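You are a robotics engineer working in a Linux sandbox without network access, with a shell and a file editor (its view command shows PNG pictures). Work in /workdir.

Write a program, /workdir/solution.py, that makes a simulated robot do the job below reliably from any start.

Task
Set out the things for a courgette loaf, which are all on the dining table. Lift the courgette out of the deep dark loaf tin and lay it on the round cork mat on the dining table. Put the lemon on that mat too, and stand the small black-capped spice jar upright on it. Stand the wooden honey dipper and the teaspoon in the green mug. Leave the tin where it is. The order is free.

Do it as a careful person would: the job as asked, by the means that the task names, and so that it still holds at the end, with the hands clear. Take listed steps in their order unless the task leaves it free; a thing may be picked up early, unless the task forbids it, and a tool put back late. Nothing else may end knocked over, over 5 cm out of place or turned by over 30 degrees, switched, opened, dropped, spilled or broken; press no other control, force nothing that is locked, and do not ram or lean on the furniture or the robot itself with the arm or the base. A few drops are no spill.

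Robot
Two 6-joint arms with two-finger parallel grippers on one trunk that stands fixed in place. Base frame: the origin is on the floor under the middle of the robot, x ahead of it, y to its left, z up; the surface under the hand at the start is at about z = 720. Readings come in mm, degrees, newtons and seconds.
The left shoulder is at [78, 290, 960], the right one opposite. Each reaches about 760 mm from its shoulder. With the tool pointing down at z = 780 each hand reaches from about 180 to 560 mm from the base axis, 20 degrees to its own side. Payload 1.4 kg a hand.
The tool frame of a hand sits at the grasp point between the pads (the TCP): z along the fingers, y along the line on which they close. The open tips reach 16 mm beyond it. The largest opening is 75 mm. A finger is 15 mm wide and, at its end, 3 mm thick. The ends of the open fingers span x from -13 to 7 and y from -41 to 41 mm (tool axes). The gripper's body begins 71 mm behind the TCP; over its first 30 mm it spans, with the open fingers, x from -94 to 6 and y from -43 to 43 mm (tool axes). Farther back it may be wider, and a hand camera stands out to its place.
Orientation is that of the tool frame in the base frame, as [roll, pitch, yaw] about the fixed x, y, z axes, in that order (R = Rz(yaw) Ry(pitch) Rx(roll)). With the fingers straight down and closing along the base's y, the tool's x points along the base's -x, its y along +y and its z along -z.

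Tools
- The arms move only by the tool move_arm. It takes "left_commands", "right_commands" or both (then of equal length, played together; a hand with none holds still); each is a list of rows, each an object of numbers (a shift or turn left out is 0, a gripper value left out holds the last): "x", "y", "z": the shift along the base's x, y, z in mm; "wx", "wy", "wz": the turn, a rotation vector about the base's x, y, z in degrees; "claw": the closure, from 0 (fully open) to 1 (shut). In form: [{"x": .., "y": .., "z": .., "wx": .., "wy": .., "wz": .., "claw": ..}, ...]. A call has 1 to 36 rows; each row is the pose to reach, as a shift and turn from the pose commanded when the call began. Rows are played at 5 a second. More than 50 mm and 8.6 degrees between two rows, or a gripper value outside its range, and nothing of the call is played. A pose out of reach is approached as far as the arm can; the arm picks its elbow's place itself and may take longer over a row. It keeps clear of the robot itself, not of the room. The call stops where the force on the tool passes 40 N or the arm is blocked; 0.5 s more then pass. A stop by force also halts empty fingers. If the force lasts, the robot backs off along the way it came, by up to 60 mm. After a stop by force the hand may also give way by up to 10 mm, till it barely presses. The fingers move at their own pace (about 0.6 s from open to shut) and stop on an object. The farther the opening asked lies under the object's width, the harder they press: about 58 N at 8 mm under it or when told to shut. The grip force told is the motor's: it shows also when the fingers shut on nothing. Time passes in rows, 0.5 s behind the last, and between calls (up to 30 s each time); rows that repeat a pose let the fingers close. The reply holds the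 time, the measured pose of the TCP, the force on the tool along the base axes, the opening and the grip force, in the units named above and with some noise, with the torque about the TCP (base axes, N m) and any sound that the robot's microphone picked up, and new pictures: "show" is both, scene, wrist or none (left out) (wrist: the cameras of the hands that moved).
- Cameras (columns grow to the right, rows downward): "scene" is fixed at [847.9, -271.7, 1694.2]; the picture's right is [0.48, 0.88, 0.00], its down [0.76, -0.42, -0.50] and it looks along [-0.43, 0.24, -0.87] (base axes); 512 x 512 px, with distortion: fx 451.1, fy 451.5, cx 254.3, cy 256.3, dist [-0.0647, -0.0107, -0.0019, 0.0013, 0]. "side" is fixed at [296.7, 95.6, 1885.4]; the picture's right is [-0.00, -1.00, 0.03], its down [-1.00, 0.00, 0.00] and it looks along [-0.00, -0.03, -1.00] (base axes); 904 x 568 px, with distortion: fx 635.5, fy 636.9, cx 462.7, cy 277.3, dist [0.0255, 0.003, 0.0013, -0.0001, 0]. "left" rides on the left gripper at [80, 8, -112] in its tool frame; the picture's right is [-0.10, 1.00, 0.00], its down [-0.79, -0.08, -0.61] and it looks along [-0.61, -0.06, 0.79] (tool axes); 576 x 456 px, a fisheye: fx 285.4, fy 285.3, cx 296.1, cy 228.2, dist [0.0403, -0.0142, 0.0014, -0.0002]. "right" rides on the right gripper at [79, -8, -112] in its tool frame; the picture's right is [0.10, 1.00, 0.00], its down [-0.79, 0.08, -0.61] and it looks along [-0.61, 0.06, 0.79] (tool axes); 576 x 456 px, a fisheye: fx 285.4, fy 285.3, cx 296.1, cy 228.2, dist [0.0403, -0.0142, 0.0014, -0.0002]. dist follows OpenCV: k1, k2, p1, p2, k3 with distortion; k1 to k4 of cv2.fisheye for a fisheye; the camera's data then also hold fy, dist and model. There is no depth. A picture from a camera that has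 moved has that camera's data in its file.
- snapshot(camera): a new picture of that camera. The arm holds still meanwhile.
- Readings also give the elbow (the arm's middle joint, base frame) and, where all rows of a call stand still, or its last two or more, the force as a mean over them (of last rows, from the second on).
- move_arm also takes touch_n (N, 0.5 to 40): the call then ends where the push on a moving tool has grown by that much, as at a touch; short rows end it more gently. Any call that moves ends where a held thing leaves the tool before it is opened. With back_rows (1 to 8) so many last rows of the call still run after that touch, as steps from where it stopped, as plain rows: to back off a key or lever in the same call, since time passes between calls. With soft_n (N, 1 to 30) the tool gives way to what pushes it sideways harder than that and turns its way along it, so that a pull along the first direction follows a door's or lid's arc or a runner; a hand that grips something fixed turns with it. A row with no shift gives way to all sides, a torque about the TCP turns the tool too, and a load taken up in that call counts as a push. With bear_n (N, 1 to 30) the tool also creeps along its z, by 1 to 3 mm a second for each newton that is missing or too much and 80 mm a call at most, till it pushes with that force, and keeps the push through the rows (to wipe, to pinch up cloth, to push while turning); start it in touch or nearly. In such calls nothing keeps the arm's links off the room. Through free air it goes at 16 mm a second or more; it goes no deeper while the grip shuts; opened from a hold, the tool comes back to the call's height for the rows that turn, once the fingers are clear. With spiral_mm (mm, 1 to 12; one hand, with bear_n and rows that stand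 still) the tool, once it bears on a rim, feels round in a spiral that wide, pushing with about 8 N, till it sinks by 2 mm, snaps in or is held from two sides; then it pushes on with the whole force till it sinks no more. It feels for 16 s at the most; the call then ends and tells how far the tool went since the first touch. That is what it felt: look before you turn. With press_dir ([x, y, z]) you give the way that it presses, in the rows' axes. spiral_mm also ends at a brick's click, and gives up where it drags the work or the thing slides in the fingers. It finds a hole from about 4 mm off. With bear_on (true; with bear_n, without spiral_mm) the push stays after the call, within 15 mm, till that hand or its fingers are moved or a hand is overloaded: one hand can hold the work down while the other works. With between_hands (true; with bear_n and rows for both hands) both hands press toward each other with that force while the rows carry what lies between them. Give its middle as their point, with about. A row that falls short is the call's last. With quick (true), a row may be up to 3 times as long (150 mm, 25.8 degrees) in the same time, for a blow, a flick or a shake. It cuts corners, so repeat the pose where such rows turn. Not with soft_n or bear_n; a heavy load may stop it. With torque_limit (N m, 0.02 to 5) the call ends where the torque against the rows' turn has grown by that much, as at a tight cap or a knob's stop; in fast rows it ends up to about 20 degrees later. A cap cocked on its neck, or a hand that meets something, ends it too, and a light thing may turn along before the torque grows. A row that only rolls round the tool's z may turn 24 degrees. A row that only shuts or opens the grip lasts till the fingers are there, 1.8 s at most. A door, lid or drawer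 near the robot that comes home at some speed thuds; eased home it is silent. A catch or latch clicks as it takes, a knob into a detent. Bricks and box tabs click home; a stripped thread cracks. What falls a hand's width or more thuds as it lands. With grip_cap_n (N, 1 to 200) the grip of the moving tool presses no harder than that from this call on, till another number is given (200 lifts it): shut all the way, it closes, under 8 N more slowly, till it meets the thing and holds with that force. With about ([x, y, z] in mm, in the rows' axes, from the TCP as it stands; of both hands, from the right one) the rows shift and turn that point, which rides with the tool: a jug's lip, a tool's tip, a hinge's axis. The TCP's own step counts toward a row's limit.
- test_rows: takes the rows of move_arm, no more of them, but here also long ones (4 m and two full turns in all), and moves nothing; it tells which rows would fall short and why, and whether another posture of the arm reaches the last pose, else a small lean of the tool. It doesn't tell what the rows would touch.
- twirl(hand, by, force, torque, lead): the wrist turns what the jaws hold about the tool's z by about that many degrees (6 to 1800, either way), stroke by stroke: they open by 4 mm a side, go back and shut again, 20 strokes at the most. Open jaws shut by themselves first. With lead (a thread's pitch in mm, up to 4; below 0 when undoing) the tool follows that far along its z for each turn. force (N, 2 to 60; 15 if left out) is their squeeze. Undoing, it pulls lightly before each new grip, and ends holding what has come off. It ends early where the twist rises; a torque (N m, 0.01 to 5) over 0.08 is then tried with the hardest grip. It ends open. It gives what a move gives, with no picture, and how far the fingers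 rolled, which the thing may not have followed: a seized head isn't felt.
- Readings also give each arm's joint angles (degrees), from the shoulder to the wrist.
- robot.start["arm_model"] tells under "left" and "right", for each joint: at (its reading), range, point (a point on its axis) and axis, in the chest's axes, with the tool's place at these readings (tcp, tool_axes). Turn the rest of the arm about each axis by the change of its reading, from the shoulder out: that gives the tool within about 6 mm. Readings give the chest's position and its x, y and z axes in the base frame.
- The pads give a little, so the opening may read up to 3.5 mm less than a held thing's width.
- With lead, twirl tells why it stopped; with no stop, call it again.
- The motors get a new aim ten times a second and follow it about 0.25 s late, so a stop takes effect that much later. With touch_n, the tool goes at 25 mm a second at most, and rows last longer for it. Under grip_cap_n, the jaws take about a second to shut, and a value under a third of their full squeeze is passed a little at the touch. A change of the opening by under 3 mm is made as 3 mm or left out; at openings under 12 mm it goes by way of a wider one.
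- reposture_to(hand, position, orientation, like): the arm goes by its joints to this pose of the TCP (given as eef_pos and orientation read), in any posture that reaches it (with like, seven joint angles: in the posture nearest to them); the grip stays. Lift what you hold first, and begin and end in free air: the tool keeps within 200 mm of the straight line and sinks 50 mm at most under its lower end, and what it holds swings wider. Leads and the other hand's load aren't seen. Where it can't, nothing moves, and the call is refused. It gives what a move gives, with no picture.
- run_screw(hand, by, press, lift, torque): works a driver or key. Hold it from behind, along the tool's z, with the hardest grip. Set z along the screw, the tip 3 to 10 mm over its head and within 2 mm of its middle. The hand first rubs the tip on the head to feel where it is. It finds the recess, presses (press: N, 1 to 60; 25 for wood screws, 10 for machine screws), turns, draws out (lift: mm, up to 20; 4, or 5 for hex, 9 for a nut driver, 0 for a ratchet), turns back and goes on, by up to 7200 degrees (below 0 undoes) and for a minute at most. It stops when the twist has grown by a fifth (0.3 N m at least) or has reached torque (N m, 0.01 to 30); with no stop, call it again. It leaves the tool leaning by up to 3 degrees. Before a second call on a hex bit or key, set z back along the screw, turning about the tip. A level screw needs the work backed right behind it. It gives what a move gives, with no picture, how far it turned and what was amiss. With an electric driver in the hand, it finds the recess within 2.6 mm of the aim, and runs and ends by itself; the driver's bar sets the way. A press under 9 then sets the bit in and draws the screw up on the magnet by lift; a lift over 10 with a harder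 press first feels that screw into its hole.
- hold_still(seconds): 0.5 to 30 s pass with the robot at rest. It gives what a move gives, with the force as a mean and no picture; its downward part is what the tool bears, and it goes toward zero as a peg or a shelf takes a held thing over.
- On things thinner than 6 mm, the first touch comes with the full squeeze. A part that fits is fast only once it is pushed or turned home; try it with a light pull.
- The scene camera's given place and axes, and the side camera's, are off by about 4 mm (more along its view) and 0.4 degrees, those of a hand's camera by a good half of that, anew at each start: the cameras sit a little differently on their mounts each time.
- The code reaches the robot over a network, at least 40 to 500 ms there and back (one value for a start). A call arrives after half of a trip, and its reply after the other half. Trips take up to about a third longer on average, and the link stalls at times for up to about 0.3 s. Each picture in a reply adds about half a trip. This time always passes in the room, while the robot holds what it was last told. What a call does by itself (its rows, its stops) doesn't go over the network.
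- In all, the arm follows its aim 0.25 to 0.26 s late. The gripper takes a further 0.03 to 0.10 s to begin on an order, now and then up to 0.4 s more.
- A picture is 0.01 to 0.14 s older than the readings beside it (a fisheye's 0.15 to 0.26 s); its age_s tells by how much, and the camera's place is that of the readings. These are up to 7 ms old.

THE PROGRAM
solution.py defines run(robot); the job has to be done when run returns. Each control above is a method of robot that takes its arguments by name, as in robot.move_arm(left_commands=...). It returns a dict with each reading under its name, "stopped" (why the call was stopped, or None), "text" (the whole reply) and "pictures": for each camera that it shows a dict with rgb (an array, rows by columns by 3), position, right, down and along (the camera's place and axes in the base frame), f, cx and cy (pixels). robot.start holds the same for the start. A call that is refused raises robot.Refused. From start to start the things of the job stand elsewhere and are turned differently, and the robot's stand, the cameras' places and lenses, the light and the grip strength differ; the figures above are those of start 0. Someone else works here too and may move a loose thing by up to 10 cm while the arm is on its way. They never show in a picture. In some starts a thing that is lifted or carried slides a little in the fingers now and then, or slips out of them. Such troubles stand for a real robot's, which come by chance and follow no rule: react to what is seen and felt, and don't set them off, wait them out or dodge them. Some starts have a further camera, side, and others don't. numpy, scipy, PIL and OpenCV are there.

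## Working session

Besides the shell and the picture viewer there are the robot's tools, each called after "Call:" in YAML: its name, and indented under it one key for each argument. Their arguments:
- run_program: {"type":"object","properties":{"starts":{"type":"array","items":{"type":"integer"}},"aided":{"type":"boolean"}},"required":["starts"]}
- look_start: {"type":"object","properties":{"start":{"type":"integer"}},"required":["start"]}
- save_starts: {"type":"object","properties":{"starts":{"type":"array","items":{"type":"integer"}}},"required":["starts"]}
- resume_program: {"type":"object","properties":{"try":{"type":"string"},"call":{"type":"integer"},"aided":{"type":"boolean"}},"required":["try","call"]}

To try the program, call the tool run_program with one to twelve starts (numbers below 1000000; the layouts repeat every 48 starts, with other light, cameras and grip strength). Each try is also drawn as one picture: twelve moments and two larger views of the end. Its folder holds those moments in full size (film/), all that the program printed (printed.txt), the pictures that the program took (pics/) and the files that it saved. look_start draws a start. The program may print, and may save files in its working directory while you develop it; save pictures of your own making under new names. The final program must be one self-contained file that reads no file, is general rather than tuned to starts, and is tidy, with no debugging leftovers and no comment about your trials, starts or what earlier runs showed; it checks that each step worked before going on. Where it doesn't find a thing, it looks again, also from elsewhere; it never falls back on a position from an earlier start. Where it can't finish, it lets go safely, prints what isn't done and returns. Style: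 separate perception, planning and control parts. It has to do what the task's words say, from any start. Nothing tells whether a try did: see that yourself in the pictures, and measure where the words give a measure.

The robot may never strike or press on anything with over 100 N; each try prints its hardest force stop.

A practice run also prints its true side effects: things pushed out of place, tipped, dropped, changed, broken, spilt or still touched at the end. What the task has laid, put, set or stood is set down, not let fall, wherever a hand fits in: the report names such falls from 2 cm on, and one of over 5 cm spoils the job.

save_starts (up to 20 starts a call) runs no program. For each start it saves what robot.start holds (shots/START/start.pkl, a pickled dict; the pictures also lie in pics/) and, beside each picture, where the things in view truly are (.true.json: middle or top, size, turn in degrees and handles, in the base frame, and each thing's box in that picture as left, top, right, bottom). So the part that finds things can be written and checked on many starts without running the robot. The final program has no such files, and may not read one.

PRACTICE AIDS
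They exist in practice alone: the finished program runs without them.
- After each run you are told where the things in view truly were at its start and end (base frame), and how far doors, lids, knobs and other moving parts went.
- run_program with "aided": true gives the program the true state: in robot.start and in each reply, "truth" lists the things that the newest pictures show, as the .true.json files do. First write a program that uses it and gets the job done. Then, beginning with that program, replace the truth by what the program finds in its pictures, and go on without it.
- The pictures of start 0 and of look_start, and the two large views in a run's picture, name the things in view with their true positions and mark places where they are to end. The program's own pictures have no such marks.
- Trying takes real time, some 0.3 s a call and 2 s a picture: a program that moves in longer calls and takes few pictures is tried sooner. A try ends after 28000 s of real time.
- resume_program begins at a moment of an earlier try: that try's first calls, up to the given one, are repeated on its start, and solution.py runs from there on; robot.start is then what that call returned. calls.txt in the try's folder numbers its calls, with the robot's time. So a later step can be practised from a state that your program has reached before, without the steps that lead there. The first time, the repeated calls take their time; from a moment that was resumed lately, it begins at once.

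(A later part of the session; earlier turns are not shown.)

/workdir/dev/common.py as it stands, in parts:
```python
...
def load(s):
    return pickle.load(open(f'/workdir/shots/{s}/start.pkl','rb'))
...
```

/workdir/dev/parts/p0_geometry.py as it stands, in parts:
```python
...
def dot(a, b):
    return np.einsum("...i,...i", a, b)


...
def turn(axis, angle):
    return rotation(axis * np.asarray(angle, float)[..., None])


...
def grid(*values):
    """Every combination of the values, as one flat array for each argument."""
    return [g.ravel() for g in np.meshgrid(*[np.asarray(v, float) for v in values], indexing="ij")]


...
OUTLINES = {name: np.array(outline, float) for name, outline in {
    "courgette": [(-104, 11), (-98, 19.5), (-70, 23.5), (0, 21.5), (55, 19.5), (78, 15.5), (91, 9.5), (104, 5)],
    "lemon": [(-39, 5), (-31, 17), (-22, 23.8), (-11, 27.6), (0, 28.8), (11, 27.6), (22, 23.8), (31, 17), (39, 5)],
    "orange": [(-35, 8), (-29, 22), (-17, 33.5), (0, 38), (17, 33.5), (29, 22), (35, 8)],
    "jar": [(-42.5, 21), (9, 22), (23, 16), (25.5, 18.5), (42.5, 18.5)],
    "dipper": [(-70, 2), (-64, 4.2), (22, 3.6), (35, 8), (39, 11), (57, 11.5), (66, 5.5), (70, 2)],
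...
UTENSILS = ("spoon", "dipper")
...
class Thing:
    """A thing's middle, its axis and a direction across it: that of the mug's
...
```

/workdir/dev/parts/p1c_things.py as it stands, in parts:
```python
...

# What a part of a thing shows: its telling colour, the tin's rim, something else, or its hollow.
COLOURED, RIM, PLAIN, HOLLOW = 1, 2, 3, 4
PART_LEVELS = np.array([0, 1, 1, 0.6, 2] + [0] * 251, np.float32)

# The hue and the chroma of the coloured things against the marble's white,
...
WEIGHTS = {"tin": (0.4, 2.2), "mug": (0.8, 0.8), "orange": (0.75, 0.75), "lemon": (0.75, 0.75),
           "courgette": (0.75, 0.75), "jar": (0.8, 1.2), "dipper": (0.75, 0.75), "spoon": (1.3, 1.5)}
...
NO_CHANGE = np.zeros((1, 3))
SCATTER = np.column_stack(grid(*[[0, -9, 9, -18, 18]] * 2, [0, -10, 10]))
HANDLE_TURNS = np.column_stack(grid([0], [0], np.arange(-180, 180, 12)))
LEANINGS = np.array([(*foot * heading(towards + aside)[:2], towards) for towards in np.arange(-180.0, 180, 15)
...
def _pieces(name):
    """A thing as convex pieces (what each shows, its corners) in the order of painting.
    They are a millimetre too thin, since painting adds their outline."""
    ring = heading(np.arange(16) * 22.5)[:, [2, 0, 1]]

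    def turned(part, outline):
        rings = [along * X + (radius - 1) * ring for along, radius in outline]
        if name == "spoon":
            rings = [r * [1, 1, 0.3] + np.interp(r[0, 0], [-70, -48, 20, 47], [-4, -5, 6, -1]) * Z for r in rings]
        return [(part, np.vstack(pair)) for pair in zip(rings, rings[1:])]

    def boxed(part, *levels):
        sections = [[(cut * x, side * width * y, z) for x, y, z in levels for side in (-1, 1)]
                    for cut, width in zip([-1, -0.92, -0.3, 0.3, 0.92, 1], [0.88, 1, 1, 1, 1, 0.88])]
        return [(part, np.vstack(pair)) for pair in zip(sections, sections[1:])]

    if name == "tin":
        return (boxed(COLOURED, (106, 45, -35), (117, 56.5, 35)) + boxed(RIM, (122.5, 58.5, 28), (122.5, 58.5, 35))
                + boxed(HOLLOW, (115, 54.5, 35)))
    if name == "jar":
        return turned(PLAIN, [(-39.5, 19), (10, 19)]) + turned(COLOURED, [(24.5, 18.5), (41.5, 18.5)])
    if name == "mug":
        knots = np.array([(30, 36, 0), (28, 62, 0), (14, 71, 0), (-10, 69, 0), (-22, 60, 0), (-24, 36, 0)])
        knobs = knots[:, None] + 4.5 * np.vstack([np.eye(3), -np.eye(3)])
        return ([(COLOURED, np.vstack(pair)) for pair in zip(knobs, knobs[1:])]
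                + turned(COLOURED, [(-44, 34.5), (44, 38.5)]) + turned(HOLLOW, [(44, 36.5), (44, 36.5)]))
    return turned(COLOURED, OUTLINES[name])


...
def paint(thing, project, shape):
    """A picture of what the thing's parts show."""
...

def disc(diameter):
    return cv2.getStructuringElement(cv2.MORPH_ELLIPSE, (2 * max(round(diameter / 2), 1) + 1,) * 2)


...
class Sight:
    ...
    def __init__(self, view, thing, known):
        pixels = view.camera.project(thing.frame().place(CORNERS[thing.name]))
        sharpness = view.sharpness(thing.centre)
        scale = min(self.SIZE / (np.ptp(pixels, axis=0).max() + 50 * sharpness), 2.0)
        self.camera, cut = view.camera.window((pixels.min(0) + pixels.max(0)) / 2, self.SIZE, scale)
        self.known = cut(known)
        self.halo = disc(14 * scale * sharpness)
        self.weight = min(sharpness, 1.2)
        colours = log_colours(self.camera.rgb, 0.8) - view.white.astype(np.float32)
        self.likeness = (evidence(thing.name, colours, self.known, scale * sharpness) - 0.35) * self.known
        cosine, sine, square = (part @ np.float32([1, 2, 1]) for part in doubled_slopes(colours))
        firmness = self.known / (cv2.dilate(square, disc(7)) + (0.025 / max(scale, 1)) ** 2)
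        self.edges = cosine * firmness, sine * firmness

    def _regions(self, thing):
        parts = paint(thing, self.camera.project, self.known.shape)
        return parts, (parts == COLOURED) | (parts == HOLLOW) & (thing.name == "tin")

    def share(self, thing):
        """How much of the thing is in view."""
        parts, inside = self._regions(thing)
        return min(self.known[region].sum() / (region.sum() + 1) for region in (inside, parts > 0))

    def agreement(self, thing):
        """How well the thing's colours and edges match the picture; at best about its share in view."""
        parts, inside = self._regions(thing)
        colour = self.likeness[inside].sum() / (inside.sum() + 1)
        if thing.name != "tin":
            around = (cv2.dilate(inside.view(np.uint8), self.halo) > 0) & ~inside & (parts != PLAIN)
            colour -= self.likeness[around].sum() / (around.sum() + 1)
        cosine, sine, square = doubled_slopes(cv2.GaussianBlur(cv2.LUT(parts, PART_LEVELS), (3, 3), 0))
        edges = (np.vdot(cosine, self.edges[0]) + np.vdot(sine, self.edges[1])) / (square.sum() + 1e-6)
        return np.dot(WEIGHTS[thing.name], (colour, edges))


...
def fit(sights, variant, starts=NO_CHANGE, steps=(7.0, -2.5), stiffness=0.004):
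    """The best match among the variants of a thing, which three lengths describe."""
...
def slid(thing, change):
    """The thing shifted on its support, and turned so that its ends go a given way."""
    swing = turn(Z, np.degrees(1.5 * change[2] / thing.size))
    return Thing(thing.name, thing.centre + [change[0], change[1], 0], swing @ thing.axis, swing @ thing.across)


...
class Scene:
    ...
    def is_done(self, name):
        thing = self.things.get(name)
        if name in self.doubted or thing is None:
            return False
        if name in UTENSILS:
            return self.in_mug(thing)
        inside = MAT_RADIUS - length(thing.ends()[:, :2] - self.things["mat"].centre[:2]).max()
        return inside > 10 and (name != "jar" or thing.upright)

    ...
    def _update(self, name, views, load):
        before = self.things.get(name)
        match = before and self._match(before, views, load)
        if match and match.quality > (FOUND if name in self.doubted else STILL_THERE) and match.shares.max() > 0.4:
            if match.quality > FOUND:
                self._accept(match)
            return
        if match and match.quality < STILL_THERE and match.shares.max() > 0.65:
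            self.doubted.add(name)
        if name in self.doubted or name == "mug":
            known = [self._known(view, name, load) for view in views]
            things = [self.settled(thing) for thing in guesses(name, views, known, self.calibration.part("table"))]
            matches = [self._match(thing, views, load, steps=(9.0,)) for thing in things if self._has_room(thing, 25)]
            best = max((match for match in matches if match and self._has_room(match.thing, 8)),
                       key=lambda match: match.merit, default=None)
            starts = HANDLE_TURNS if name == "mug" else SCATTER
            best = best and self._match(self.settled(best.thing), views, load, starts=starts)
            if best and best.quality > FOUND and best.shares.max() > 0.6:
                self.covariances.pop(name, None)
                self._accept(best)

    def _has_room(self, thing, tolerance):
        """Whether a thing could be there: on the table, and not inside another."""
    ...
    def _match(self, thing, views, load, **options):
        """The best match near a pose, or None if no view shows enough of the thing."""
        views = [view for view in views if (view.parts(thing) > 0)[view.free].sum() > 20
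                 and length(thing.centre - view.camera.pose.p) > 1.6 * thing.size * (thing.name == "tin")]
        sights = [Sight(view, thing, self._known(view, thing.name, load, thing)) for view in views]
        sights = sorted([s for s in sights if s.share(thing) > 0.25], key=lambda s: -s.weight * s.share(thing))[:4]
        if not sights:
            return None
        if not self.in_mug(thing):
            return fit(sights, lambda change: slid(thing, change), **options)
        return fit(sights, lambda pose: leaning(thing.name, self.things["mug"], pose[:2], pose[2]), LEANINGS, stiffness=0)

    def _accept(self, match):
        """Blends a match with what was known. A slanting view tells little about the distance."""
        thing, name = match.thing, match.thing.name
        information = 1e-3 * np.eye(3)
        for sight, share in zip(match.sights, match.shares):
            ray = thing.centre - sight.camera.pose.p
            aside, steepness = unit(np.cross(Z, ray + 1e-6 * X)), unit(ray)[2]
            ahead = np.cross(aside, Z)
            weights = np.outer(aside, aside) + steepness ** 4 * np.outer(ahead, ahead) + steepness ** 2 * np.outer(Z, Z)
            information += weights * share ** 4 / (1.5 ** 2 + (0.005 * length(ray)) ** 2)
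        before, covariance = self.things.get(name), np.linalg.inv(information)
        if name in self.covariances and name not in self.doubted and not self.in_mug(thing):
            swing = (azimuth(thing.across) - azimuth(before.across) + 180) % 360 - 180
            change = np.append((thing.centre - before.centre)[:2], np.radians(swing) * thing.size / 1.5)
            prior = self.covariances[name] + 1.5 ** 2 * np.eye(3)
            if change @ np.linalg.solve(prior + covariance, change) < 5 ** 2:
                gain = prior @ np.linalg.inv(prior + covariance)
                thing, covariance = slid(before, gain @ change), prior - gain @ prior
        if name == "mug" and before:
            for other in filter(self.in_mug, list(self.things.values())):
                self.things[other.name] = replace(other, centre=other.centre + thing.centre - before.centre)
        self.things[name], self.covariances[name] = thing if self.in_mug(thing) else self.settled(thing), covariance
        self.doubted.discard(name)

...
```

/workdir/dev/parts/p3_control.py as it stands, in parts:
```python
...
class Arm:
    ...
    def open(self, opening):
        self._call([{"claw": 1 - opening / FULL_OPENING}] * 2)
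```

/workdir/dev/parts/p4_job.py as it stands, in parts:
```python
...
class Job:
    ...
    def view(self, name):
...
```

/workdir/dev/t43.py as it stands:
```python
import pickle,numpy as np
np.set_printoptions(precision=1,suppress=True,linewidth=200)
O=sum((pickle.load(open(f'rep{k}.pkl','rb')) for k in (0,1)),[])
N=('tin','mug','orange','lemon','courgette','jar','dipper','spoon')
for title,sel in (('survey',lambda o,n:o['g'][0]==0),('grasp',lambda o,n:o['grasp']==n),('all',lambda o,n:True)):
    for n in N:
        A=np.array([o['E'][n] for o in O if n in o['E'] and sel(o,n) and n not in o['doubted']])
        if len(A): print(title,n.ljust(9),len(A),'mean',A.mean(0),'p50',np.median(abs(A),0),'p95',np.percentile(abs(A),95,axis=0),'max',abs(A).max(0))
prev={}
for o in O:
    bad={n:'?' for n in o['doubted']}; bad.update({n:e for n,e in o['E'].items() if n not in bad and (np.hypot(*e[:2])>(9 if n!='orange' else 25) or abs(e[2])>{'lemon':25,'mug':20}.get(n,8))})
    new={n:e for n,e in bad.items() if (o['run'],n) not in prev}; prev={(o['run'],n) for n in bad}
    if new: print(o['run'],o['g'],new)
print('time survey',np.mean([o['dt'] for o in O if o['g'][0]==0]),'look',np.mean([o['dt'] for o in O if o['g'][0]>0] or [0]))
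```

View /workdir/dev/b.png

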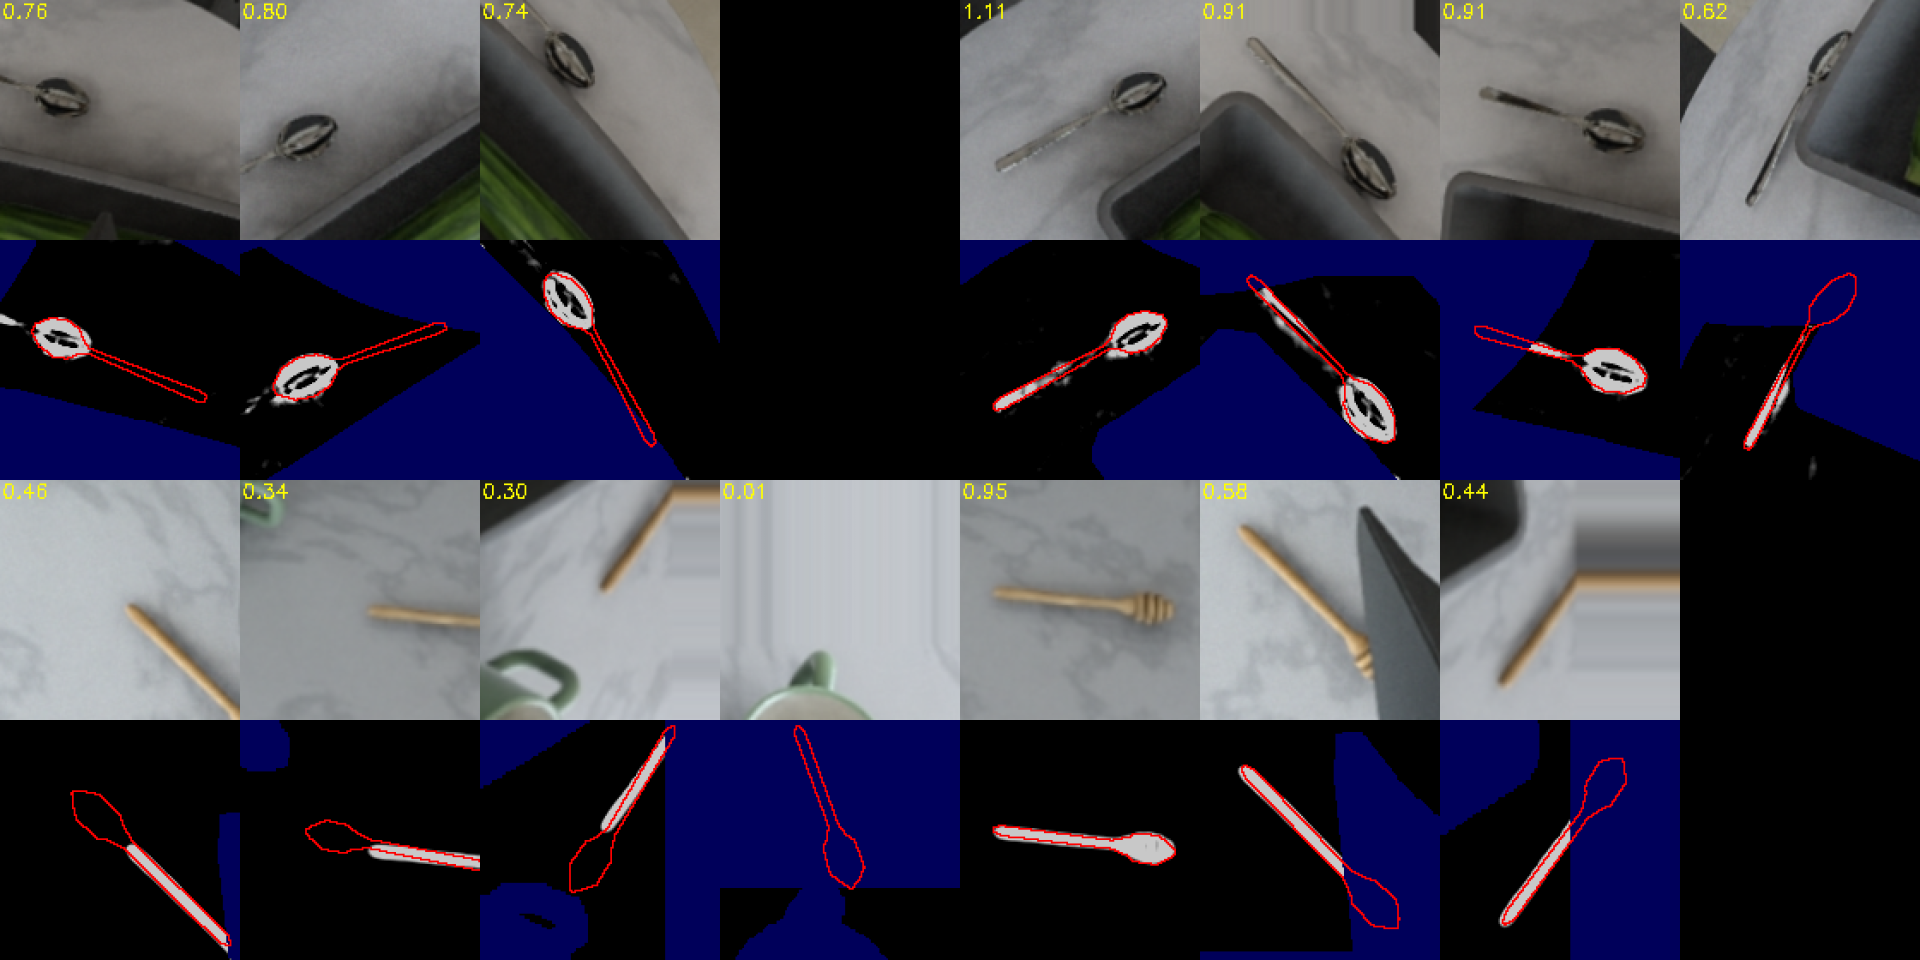

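```bash
cd /workdir/dev; python3 - <<'E'
p='parts/p1c_things.py'; s=open(p).read()
def rep(a,b):
    global s
    assert s.count(a)==1,(s.count(a),a)
    s=s.replace(a,b)
rep('''# What a part of a thing shows: its telling colour, the tin's rim, something else, or its hollow.
COLOURED, RIM, PLAIN, HOLLOW = 1, 2, 3, 4
PART_LEVELS = np.array([0, 1, 1, 0.6, 2] + [0] * 251, np.float32)
''','''# The parts of a thing: one in its telling colour, a utensil's handle, the
# tin's rim, a part with no telling colour, and a hollow.
COLOURED, HANDLE, RIM, PLAIN, HOLLOW = range(1, 6)
PART_LEVELS = np.array([0, 1, 1, 1, 0.6, 2] + [0] * 250, np.float32)
''')
rep('''    return turned(COLOURED, OUTLINES[name])
''','''    if name in UTENSILS:
        return turned(HANDLE, OUTLINES[name][:3]) + turned(COLOURED, OUTLINES[name][2:])
    return turned(COLOURED, OUTLINES[name])
''')
rep('''SCATTER = np.column_stack(grid(*[[0, -9, 9, -18, 18]] * 2, [0, -10, 10]))
''','''SWERVES = np.column_stack(grid([0], np.arange(-8, 9, 4), np.arange(-14, 15, 7)))
SCATTER = np.column_stack(grid([-10, 0, 10], np.arange(-16, 17, 8), np.arange(-16, 17, 8)))
''')
rep('''        self.edges = cosine * firmness, sine * firmness

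    def _regions(self, thing):
        parts = paint(thing, self.camera.project, self.known.shape)
        return parts, (parts == COLOURED) | (parts == HOLLOW) & (thing.name == "tin")

    def share(self, thing):
        """How much of the thing is in view."""
        parts, inside = self._regions(thing)
        return min(self.known[region].sum() / (region.sum() + 1) for region in (inside, parts > 0))
''','''        self.edges = cosine * firmness, sine * firmness
        self.area = np.count_nonzero(self._regions(thing)[0])

    def _regions(self, thing):
        """The thing's parts, those that show its colour, and how much of it is within this sight."""
        parts = paint(thing, self.camera.project, self.known.shape)
        if thing.name == "tin":
            return parts, [(parts == COLOURED) | (parts == HOLLOW)]
        return parts, [parts == COLOURED, parts == HANDLE][:1 + (thing.name in UTENSILS)]

    def share(self, thing):
        """How much of the thing is in view."""
        parts, regions = self._regions(thing)
        return min(self.known[parts > 0].sum() / max(np.count_nonzero(parts), 0.85 * self.area, 1),
                   np.mean([average(self.known, region) for region in regions]))
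''')
rep('''        parts, inside = self._regions(thing)
        colour = self.likeness[inside].sum() / (inside.sum() + 1)
        if thing.name != "tin":
            around = (cv2.dilate(inside.view(np.uint8), self.halo) > 0) & ~inside & (parts != PLAIN)
            colour -= self.likeness[around].sum() / (around.sum() + 1)
''','''        parts, regions = self._regions(thing)
        colour, inside = np.mean([average(self.likeness, region) for region in regions]), regions[0] | regions[-1]
        if thing.name != "tin":
            around = cv2.dilate(inside.view(np.uint8), self.halo) > 0
            colour -= average(self.likeness, around & ~inside & (parts != PLAIN))
''')
rep('''        return np.dot(WEIGHTS[thing.name], (colour, edges))
''','''        return np.dot(WEIGHTS[thing.name], (colour, edges)) * min(np.count_nonzero(parts) / (0.85 * self.area + 1), 1)
''')
rep('''def disc(''','''def average(image, region):
    return image[region].sum() / (np.count_nonzero(region) + 1)


def disc(''')
rep('''    """The thing shifted on its support, and turned so that its ends go a given way."""
    swing = turn(Z, np.degrees(1.5 * change[2] / thing.size))
    return Thing(thing.name, thing.centre + [change[0], change[1], 0], swing @ thing.axis, swing @ thing.across)
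''','''    """The thing shifted along and across itself, and turned so that its ends go about a given way."""
    swing = turn(Z, np.degrees(1.5 * change[2] / thing.size))
    centre = thing.centre + change[0] * np.cross(thing.across, Z) + change[1] * thing.across
    return Thing(thing.name, centre, swing @ thing.axis, swing @ thing.across)
''')
rep('''matches = [self._match(thing, views, load, steps=(9.0,)) for thing in things if self._has_room(thing, 25)]''',
'''matches = [self._match(thing, views, load, starts=SWERVES, steps=(5.0,))
                       for thing in things if self._has_room(thing, 25)]''')
rep('''            change = np.append((thing.centre - before.centre)[:2], np.radians(swing) * thing.size / 1.5)
''','''            change = np.append((thing.centre - before.centre)[:2], np.radians(swing) * thing.size / 1.5)
            own_axes = np.array([np.cross(before.across, Z), before.across, Z])
''')
rep("slid(before, gain @ change)","slid(before, own_axes @ gain @ change)")
rep('''            return fit(sights, lambda change: slid(thing, change), **options)''','''            return fit(sights, lambda change: slid(thing, change), **options)''')
open(p,'w').write(s)
E
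export OMP_NUM_THREADS=1; time (python3 t42.py 0 0 & python3 t42.py 1 0; wait); python3 t43.py | grep -v ^all
```

```text
survey tin       20 mean [ 1.2 -0.2 -0.2] p50 [1.1 0.4 0.3] p95 [2.7 1.5 0.7] max [5.6 3.3 1.2]
survey mug       20 mean [-0.3 -1.3 -0. ] p50 [1.1 1.6 0.5] p95 [1.9 3.5 1.2] max [2.  4.4 1.3]
survey orange    20 mean [-0.6 -0.5  0. ] p50 [0.8 0.7 0. ] p95 [2.1 1.9 0. ] max [2.8 2.1 0. ]
survey lemon     20 mean [ 0.2 -0.  -1. ] p50 [1.6 1.5 2.5] p95 [3.1 2.5 6.4] max [3.1 2.7 9.7]
survey courgette 20 mean [ 1.2  1.4 -0.5] p50 [1.2 1.3 0.4] p95 [2.8 2.1 0.9] max [4.9 2.4 1.1]
survey jar       20 mean [-0.6 -0.7  0. ] p50 [0.9 0.7 0. ] p95 [1.6 1.7 0. ] max [2.1 1.8 0. ]
survey dipper    20 mean [0.1 0.4 0.3] p50 [1.6 1.1 0.4] p95 [4.3 3.4 1.3] max [4.6 6.6 1.3]
survey spoon     20 mean [-0.1 -0.4  0.1] p50 [0.9 0.7 0.5] p95 [4.2 1.4 1.1] max [5.1 4.1 1.2]
time survey 10.482585394382477 look 0.0
real	1m52.669s
user	3m34.705s
sys	0m2.776s
```

```bash
cd /workdir/dev; export OMP_NUM_THREADS=1; time (python3 t42.py 0 999 & python3 t42.py 1 999; wait); python3 t43.py | grep -v ^survey
```

```text
grasp lemon     20 mean [-0.  -0.2 -1.9] p50 [0.8 1.1 2.4] p95 [2.1 2.3 6.1] max [2.3 2.7 8.2]
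grasp courgette 20 mean [ 0.7  2.9 -0.4] p50 [0.6 2.6 0.4] p95 [1.9 4.9 0.8] max [2.5 7.  1.2]
grasp jar       20 mean [ 0.6 -1.   0. ] p50 [0.6 1.  0. ] p95 [1.4 2.1 0. ] max [1.7 2.3 0. ]
grasp dipper    17 mean [ 0.7 -0.3  0.3] p50 [1.4 0.9 0.5] p95 [2.3 1.7 0.8] max [4.1 2.9 1. ]
grasp spoon     19 mean [-0.2 -1.4  0.1] p50 [1.2 1.2 0.6] p95 [5.7 4.4 2.1] max [14.   4.6  2.5]
all tin       705 mean [ 0.6 -1.1  0. ] p50 [0.9 1.1 0.3] p95 [2.9 4.3 0.8] max [5.7 6.5 2. ]
all mug       705 mean [ 1.1 -1.   0.5] p50 [1.1 1.1 0.7] p95 [3.  3.4 2.4] max [9.9 5.  4.7]
all orange    705 mean [ 0.5 -0.2  0. ] p50 [0.9 0.5 0. ] p95 [2.  1.7 0. ] max [2.8 2.5 0. ]
all lemon     649 mean [ 0.  -0.1 -1.7] p50 [1.1 1.6 3. ] p95 [3.4 3.6 6.9] max [ 6.1  4.6 12.4]
all courgette 649 mean [-1.   0.5 -0.1] p50 [1.1 0.8 0.5] p95 [3.2 2.4 1.6] max [4.9 7.  2.9]
all jar       649 mean [ 0.3 -0.5  0. ] p50 [0.6 0.6 0. ] p95 [1.3 1.6 0. ] max [2.1 2.3 0. ]
all dipper    595 mean [ 0.5 -0.1  0.4] p50 [1.4 1.1 0.4] p95 [4.8 3.2 1.2] max [5.5 6.7 3.1]
all spoon     473 mean [ 0.1 -0.5  0.1] p50 [1.  0.6 0.6] p95 [4.4 3.  1.7] max [14.   4.6  3.5]
010_start1 [38, 39] {'spoon': array([11.7, -3. ,  3.4])}
010_start1 [48, 49] {'dipper': '?'}
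010_start11 [56, 57] {'dipper': '?'}
011_start13 [37, 38] {'spoon': '?'}
011_start17 [49] {'dipper': '?'}
010_start4 [56, 57] {'dipper': '?'}
010_start12 [36] {'spoon': '?'}
011_start14 [54, 55] {'mug': array([ 9.3, -4.7,  2.3])}
time survey 10.530617725849151 look 0.29865981679763237
real	4m15.739s
user	8m7.039s
sys	0m9.264s
```

```bash
cd /workdir/dev; cat > t45.py <<'E'
import pickle,numpy as np
np.set_printoptions(precision=0,suppress=True,linewidth=200)
O=sum((pickle.load(open(f'rep{k}.pkl','rb')) for k in (0,1)),[])
last={}
for o in O: last[o['run']]=o
for r,o in last.items():
    print(r,o['doubted'],[(n,o['things'][n]['centre']-c,round(o['things'][n]['axis'][2],2),c-o['things']['mug']['centre']) for n,(c,t) in o['other'].items() if n in o['things']])
E
python3 t45.py; python3 t44.py 1:spoon:38 14:mug:54 11:dipper:56 4:dipper:56 1:dipper:48 17:dipper:49 2>&1 | cut -c1-200
```

```text
010_start1 {'dipper'} []
011_start3 set() [('spoon', array([ 4., -2.,  3.]), np.float64(-0.88), array([14., -9., 23.]))]
010_start5 set() [('dipper', array([ 0., -6., -0.]), np.float64(-0.87), array([ 12., -11.,  25.])), ('spoon', array([18., 10.,  4.]), np.float64(-0.89), array([ -0., -21.,  22.]))]
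010_start8 set() [('dipper', array([ 3.,  5., -0.]), np.float64(-0.82), array([-9.,  9., 22.])), ('spoon', array([  3., -10.,   3.]), np.float64(-0.85), array([15.,  8., 20.]))]
010_start11 {'dipper'} [('spoon', array([10., -4.,  9.]), np.float64(-0.88), array([ 8., -7., 17.]))]
011_start13 {'spoon'} [('dipper', array([ 6.,  3., -0.]), np.float64(-0.91), array([ 14., -15.,  28.])), ('spoon', array([-112.,  119.,  720.]), np.float64(0.0), array([-304., -218., -757.]))]
011_start15 set() [('dipper', array([ 4.,  1., -0.]), np.float64(-0.87), array([12., 11., 25.])), ('spoon', array([3., 1., 3.]), np.float64(-0.89), array([ 16., -12.,  23.]))]
011_start17 {'dipper'} [('dipper', array([-12., -11.,   2.]), np.float64(-0.87), array([ 9., -9., 23.])), ('spoon', array([ 3., -1.,  6.]), np.float64(-0.97), array([ 21., -12.,  26.]))]
011_start19 set() [('dipper', array([ 17.,  -2., -11.]), np.float64(-0.85), array([-2., 15., 35.])), ('spoon', array([ 9., -2.,  8.]), np.float64(-0.89), array([10., -9., 18.]))]
011_start21 set() [('dipper', array([-2., -8.,  2.]), np.float64(-0.87), array([ -0., -12.,  23.])), ('spoon', array([ 2., -2.,  5.]), np.float64(-0.89), array([17., -8., 21.]))]
010_start2 set() [('dipper', array([ 4., 13.,  2.]), np.float64(-0.86), array([ 7.,  2., 22.])), ('spoon', array([-4., 10., -5.]), np.float64(-0.86), array([ 20., -19.,  29.]))]
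010_start4 {'dipper'} [('spoon', array([13.,  5.,  7.]), np.float64(-0.93), array([14., -8., 22.]))]
011_start6 set() [('dipper', array([1., 7., 1.]), np.float64(-0.86), array([ 6., 11., 23.])), ('spoon', array([6., 2., 5.]), np.float64(-0.89), array([ 14., -12.,  22.]))]
010_start9 set() [('dipper', array([-4., 13.,  4.]), np.float64(-0.85), array([11.,  3., 19.])), ('spoon', array([-2.,  0.,  0.]), np.float64(-0.87), array([22., -1., 25.]))]
010_start12 {'spoon'} []
011_start14 set() [('dipper', array([ 14., -21.,  -1.]), np.float64(-0.86), array([-2.,  7., 25.])), ('spoon', array([ 9., 18.,  4.]), np.float64(-0.85), array([ 3., -3., 19.]))]
011_start16 set() [('dipper', array([  1., -10.,   1.]), np.float64(-0.87), array([-13.,  -8.,  24.])), ('spoon', array([  4., -11.,   6.]), np.float64(-0.9), array([15.,  1., 21.]))]
011_start18 set() [('dipper', array([18., -8.,  2.]), np.float64(-0.87), array([-10., -10.,  23.])), ('spoon', array([ 7., -2.,  8.]), np.float64(-0.89), array([14.,  2., 18.]))]
011_start20 set() [('dipper', array([ -6., -10.,   3.]), np.float64(-0.86), array([ 4., -9., 21.])), ('spoon', array([-7., -1., -2.]), np.float64(-0.83), array([ 17., -12.,  24.]))]
011_start22 set() [('dipper', array([10., 14.,  9.]), np.float64(-0.96), array([-2., 11., 22.])), ('spoon', array([-4., -2., -2.]), np.float64(-0.83), array([ 14., -11.,  24.]))]
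010_start1 spoon [38, 39]
   [  81.35   21.89 -154.  ] (array([  97.99,   16.79, -158.47]), np.float64(0.67), array([0.65]), np.float64(0.43))
   [-8.2  -4.43 -4.  ] (array([-3.32, -4.64, -0.45]), np.float64(0.76), array([1.]), np.float64(0.92))
   [  4.26  -5.3  176.  ] (array([  1.94,  -4.04, 176.82]), np.float64(0.75), array([1.]), np.float64(0.92))
   [  75.44   44.86 -109.  ] (array([  70.  ,   42.54, -112.14]), np.float64(0.37), array([0.64]), np.float64(0.24))
   [ 17.73  43.88 -64.  ] (array([  4.77,  40.76, -55.65]), np.float64(0.45), array([0.5 , 0.48]), np.float64(0.36))
   [ 81.23 -15.69 161.  ] (array([ 80.28, -23.6 , 152.83]), np.float64(0.29), array([1.  , 0.42]), np.float64(0.33))
   [ 25.14 -29.31  41.  ] (array([ 19.5 , -23.5 ,  31.09]), np.float64(0.39), array([0.87, 0.27]), np.float64(0.43))
   [44.17 -8.09 -4.  ] (array([11.3 , -2.78,  3.06]), np.float64(1.02), array([1., 0.]), np.float64(1.13))
   [ 59.18 -44.23 116.  ] (array([ 54.38, -46.37, 110.48]), np.float64(0.28), array([0.67, 0.42]), np.float64(0.25))
   [11.3  -2.78  3.06] (array([11.68, -3.  ,  3.36]), np.float64(0.93), array([1.]), np.float64(1.13))
   [0. 0. 0.] (array([ 4.93, -3.72,  1.72]), np.float64(0.87), array([1.]), np.float64(1.06))
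011_start14 mug [54, 55]
   [ 9.88 -4.87  2.41] (array([ 1.72, -0.64,  1.1 ]), np.float64(0.98), array([0.29, 0.57]), np.float64(0.59))
   [0. 0. 0.] (array([1.71, 0.11, 0.74]), np.float64(0.94), array([0.37, 0.57]), np.float64(0.66))
010_start11 dipper [56, 57]
   None None
   None (None, np.float64(0.37), array([0.43]), np.float64(0.16))
   None None
   None None
   None None
   None (None, np.float64(0.06), array([0.67]), np.float64(0.02))
   None (None, np.float64(0.31), array([0.44]), np.float64(0.06))
   None (None, np.float64(0.2), array([0.55]), np.float64(0.05))
   None (None, np.float64(0.09), array([1.  , 0.14]), np.float64(0.05))
   None (None, np.float64(0.09), array([0.46, 0.66]), np.float64(0.06))
   None (None, np.float64(0.35), array([0.34, 0.35]), np.float64(0.16))
   None None
   None (None, np.float64(0.29), array([0.45, 0.32]), np.float64(0.16))
010_start4 dipper [56, 57]
   None (None, np.float64(0.08), array([0.35]), np.float64(0.02))
   None None
   None (None, np.float64(0.06), array([1.]), np.float64(0.03))
   None (None, np.float64(0.37), array([0.34]), np.float64(0.07))
   None (None, np.float64(0.16), array([0.52]), np.float64(0.04))
   None (None, np.float64(0.11), array([0.44, 0.41]), np.float64(0.06))
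   None None
   None None
   None (None, np.float64(-0.0), array([0.3]), np.float64(-0.0))
   None (None, np.float64(0.08), array([0.32]), np.float64(0.01))
   None (None, np.float64(0.12), array([0.68]), np.float64(0.04))
   None (None, np.float64(0.13), array([0.7]), np.float64(0.05))
   None (None, np.float64(0.42), array([0.44]), np.float64(0.1))
010_start1 dipper [48, 49]
   None None
   None (None, np.float64(0.39), array([0.45, 0.33]), np.float64(0.19))
   None (None, np.float64(0.05), array([0.31]), np.float64(0.01))
   None (None, np.float64(0.28), array([0.24]), np.float64(0.03))
   None (None, np.float64(0.34), array([0.53, 0.46]), np.float64(0.21))
   None (None, np.float64(0.18), array([0.38]), np.float64(0.03))
   None None
   None (None, np.float64(0.36), array([0.44, 0.5 ]), np.float64(0.2))
   None (None, np.float64(0.1), array([1.]), np.float64(0.04))
   None None
   None (None, np.float64(0.18), array([0.28]), np.float64(0.02))
   None None
   None (None, np.float64(0.32), array([0.53, 0.45]), np.float64(0.2))
011_start17 dipper [49]
   [-4.48 -0.93  1.33] (array([ 2.67,  1.07, -0.9 ]), np.float64(0.39), array([0.76]), np.float64(0.37))
   [73.95 -0.09 -1.  ] (array([75.75, -8.56, -8.22]), np.float64(0.74), array([0.39]), np.float64(0.33))
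   [ 6.8  1.  -1. ] (array([ 2.94,  0.89, -0.64]), np.float64(0.4), array([0.76]), np.float64(0.38))
   [ 81.8  -36.16 134.  ] (array([ 85.31, -32.93, 141.78]), np.float64(0.54), array([0.32]), np.float64(0.19))
   [ 35.63  47.33 -76.  ] (array([ 32.22,  43.92, -67.55]), np.float64(0.39), array([0.29]), np.float64(0.15))
   [ 58.83 -52.96 104.  ] (array([ 58.69, -53.09, 110.55]), np.float64(0.11), array([0.57]), np.float64(0.07))
   [ 2.94  0.89 -0.64] (array([ 2.67,  0.96, -0.44]), np.float64(0.4), array([0.76]), np.float64(0.37))
   [0. 0. 0.] (array([ 3.42,  0.57, -0.18]), np.float64(0.4), array([0.76]), np.float64(0.37))
```

View /workdir/dev/a.png

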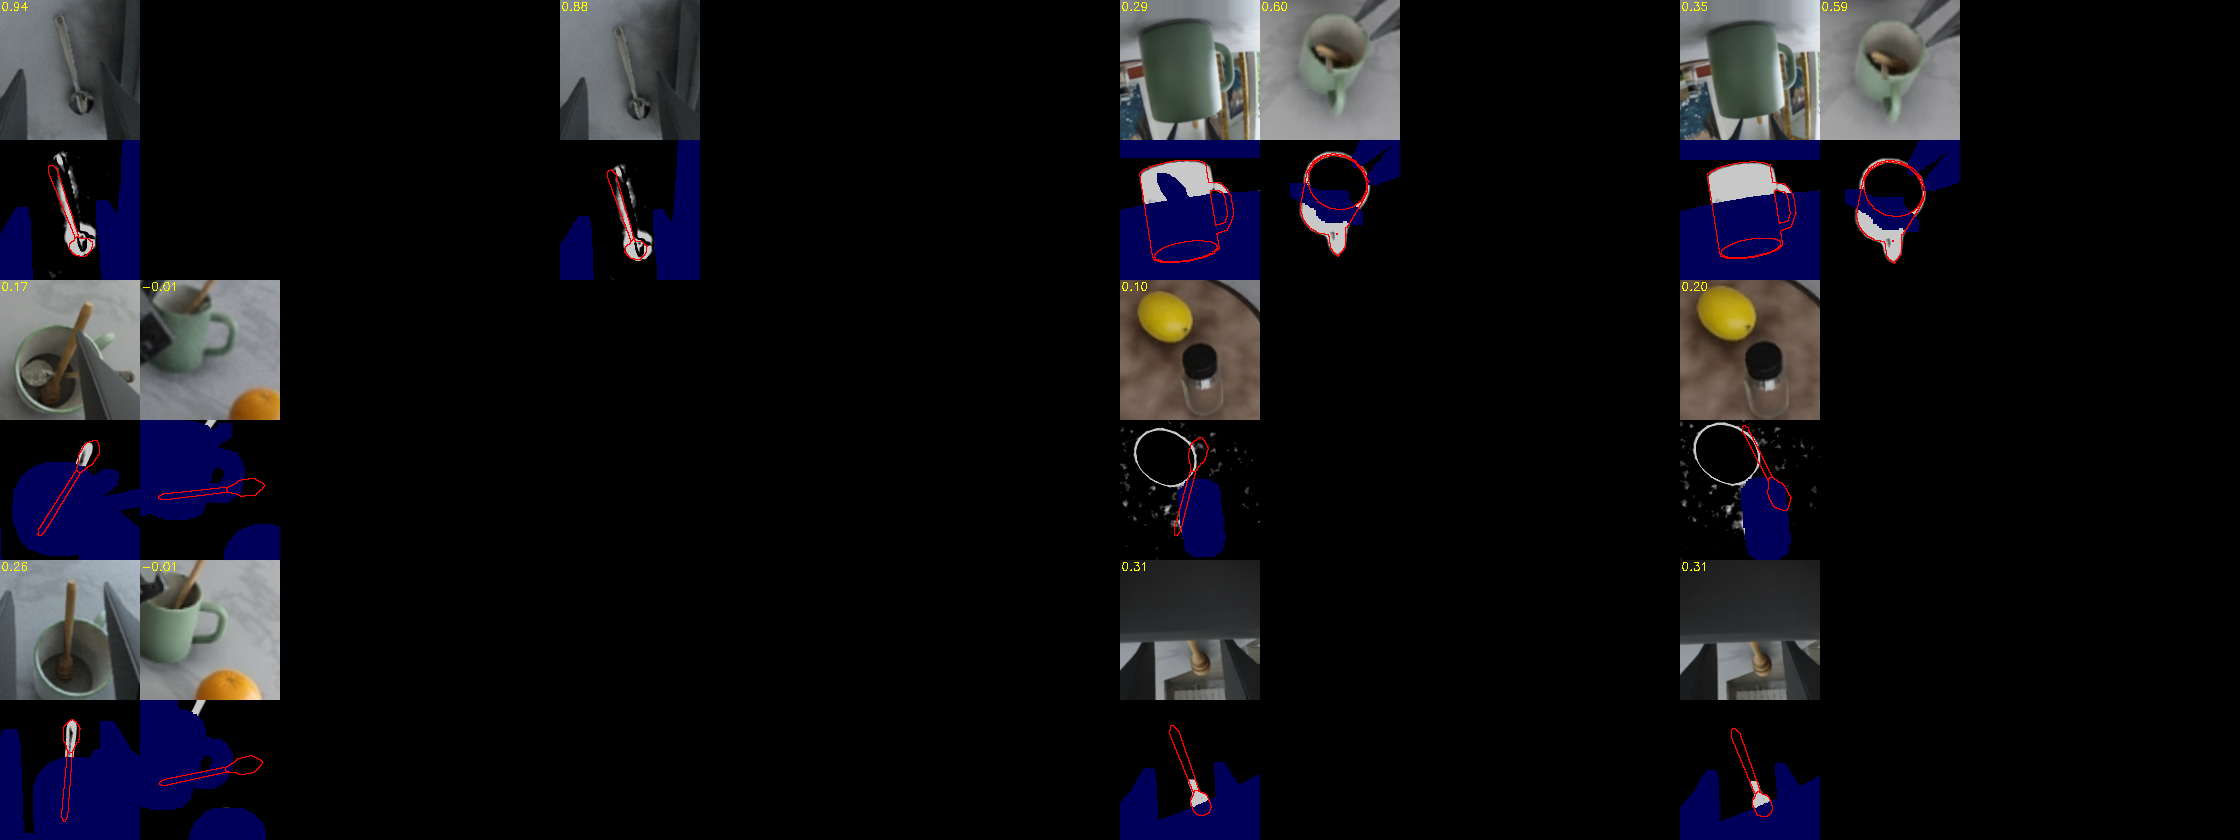

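```bash
cd /workdir/dev; python3 - <<'E'
import pickle,numpy as np
np.set_printoptions(precision=1,suppress=True,linewidth=200)
O=sum((pickle.load(open(f'rep{k}.pkl','rb')) for k in (0,1)),[])
for r in sorted({o['run'] for o in O}):
    print(r[4:],' '.join(f"{np.hypot(*o['E']['mug'][:2]):.0f}"+('*' if o['held'] in('spoon','dipper') else '') for o in O if o['run']==r))
E
python3 t44.py 14:mug:50 14:mug:52 14:mug:41 2>&1 | cut -c1-200
```

```text
start1 1 1 2 2 2 1 1 1 1 2 2 2 2 2 2 2 2 2 2 2 1 1 1 1 1* 1 2 2 2* 2* 3* 3* 3 3 3 3* 3 3
start11 2 3 3 3 6 5 5 5 5 5 5 5 5 5 5 5 4 4 4 4 4 3 3 3 3* 3* 3* 2* 7* 6 6 6 6* 6* 5* 4* 3 3
start12 3 4 4 4 3 2 3 2 2 2 2 2 2 2 2 2 2 2 2 2 2 2 2 2
start2 4 4 4 4 3 3 3 3 3 3 3 3 3 3 3 3 3 4 4 4 4 4 4 4 4* 4* 4* 3* 3* 2 2 2 2* 2* 2* 2* 4* 5 5
start4 4 4 5 5 3 2 2 2 2 2 2 2 2 2 2 1 1 1 1 1 1 1 1 1 1* 1* 1* 1* 1* 1 2 1 1* 2* 2* 2* 1 1
start5 2 3 4 4 4 4 3 3 3 3 3 3 2 2 2 2 2 2 2 1 1 1 1 1 1* 1* 1* 1* 2* 2 2 2 2* 2* 2* 2* 3* 3 3
start8 2 3 4 4 3 2 2 2 2 2 2 2 2 2 2 2 2 2 2 2 2 2 2 2 2* 2* 2* 1* 1* 1 1 1 1* 1* 1* 1* 1* 0 1
start9 2 0 1 1 2 2 2 2 2 2 2 2 1 1 1 2 3 3 3 3 3 2 2 2 2* 2* 2* 1* 1* 1 1 1 1* 1* 1* 1* 1* 1 1
start13 3 3 3 3 2 1 1 1 1 1 1 1 1 1 1 1 0 0 0 0 0 0 0 1 1 1 1* 1* 1* 1 1
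start14 3 4 5 5 4 3 3 3 3 3 2 2 2 2 2 2 2 2 2 2 2 2 2* 2* 2* 2 2 2 2 2* 2* 2* 10 11
start15 1 1 1 1 1 1 1 2 2 2 2 2 2 2 2 2 2 2 2 2 2 2 2* 2* 2* 2 2 2 2 2* 2* 2* 4 4
start16 2 1 1 1 1 0 0 1 1 1 1 1 1 1 1 1 2 1 1 1 1 1 1* 1* 1* 1 1 1 1 1* 1* 1* 1* 1* 1* 3 3
start17 2 2 2 2 2 2 2 2 2 2 2 2 1 1 2 1 1 1 1 1 1 1 1 1 1* 1* 1* 1 0 0 0 0* 0* 0* 0 0
start18 1 1 1 1 1 1 1 1 1 1 1 1 1 1 1 1 1 1 1 1 1 1 1* 1* 1* 1 1 1 1 1* 1* 1* 3 3
start19 1 2 2 2 2 2 2 2 2 2 2 2 2 2 2 2 2 2 2 2 2 2 2 2 2 2 2* 2* 2* 2 2 2 2 2* 2* 2* 5 5
start20 3 3 3 3 3 3 2 2 2 2 2 1 1 1 1 1 1 1 1 1 1 1 1* 1* 1* 2 2 2 2 2* 2* 2* 2 2
start21 2 3 3 3 3 3 3 3 3 3 3 3 3 2 2 2 2 2 2 2 2 2 2* 2* 2* 2 2 2 2 2* 2* 2* 2 2
start22 2 3 3 3 3 2 2 2 2 2 2 2 2 2 2 2 2 2 2 2 2 2 2* 2* 2* 2 1 2 2 2* 2* 2* 2 2
start3 2 2 2 2 1 1 1 0 0 0 0 0 1 1 1 1 1 1 1 1 1 1 1* 1* 1* 1 1 1 1 1 1
start6 5 5 5 5 4 3 3 3 3 3 3 2 2 2 2 2 2 1 1 1 1 1 1* 1* 1* 1 1 1 1 1* 1* 1* 1 1
011_start14 mug [50, 51]
   [ 1.74 -0.19  0.43] (array([ 1.64,  0.59, -0.52]), np.float64(1.17), array([0.59]), np.float64(0.31))
   [0. 0. 0.] (array([ 1.77,  0.76, -0.23]), np.float64(1.18), array([0.58]), np.float64(0.31))
011_start14 mug [52, 53]
   [ 1.74 -0.15  0.38] (array([ 1.94, -0.44,  0.88]), np.float64(1.16), array([0.55]), np.float64(0.29))
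   [0. 0. 0.] (array([ 1.62, -0.24,  0.53]), np.float64(1.15), array([0.55]), np.float64(0.29))
011_start14 mug [41, 42]
   [ 1.77 -0.06  0.45] (array([1.82, 0.1 , 0.33]), np.float64(1.18), array([0.67]), np.float64(0.35))
   [0. 0. 0.] (array([1.64, 0.09, 0.42]), np.float64(1.19), array([0.67]), np.float64(0.35))
```

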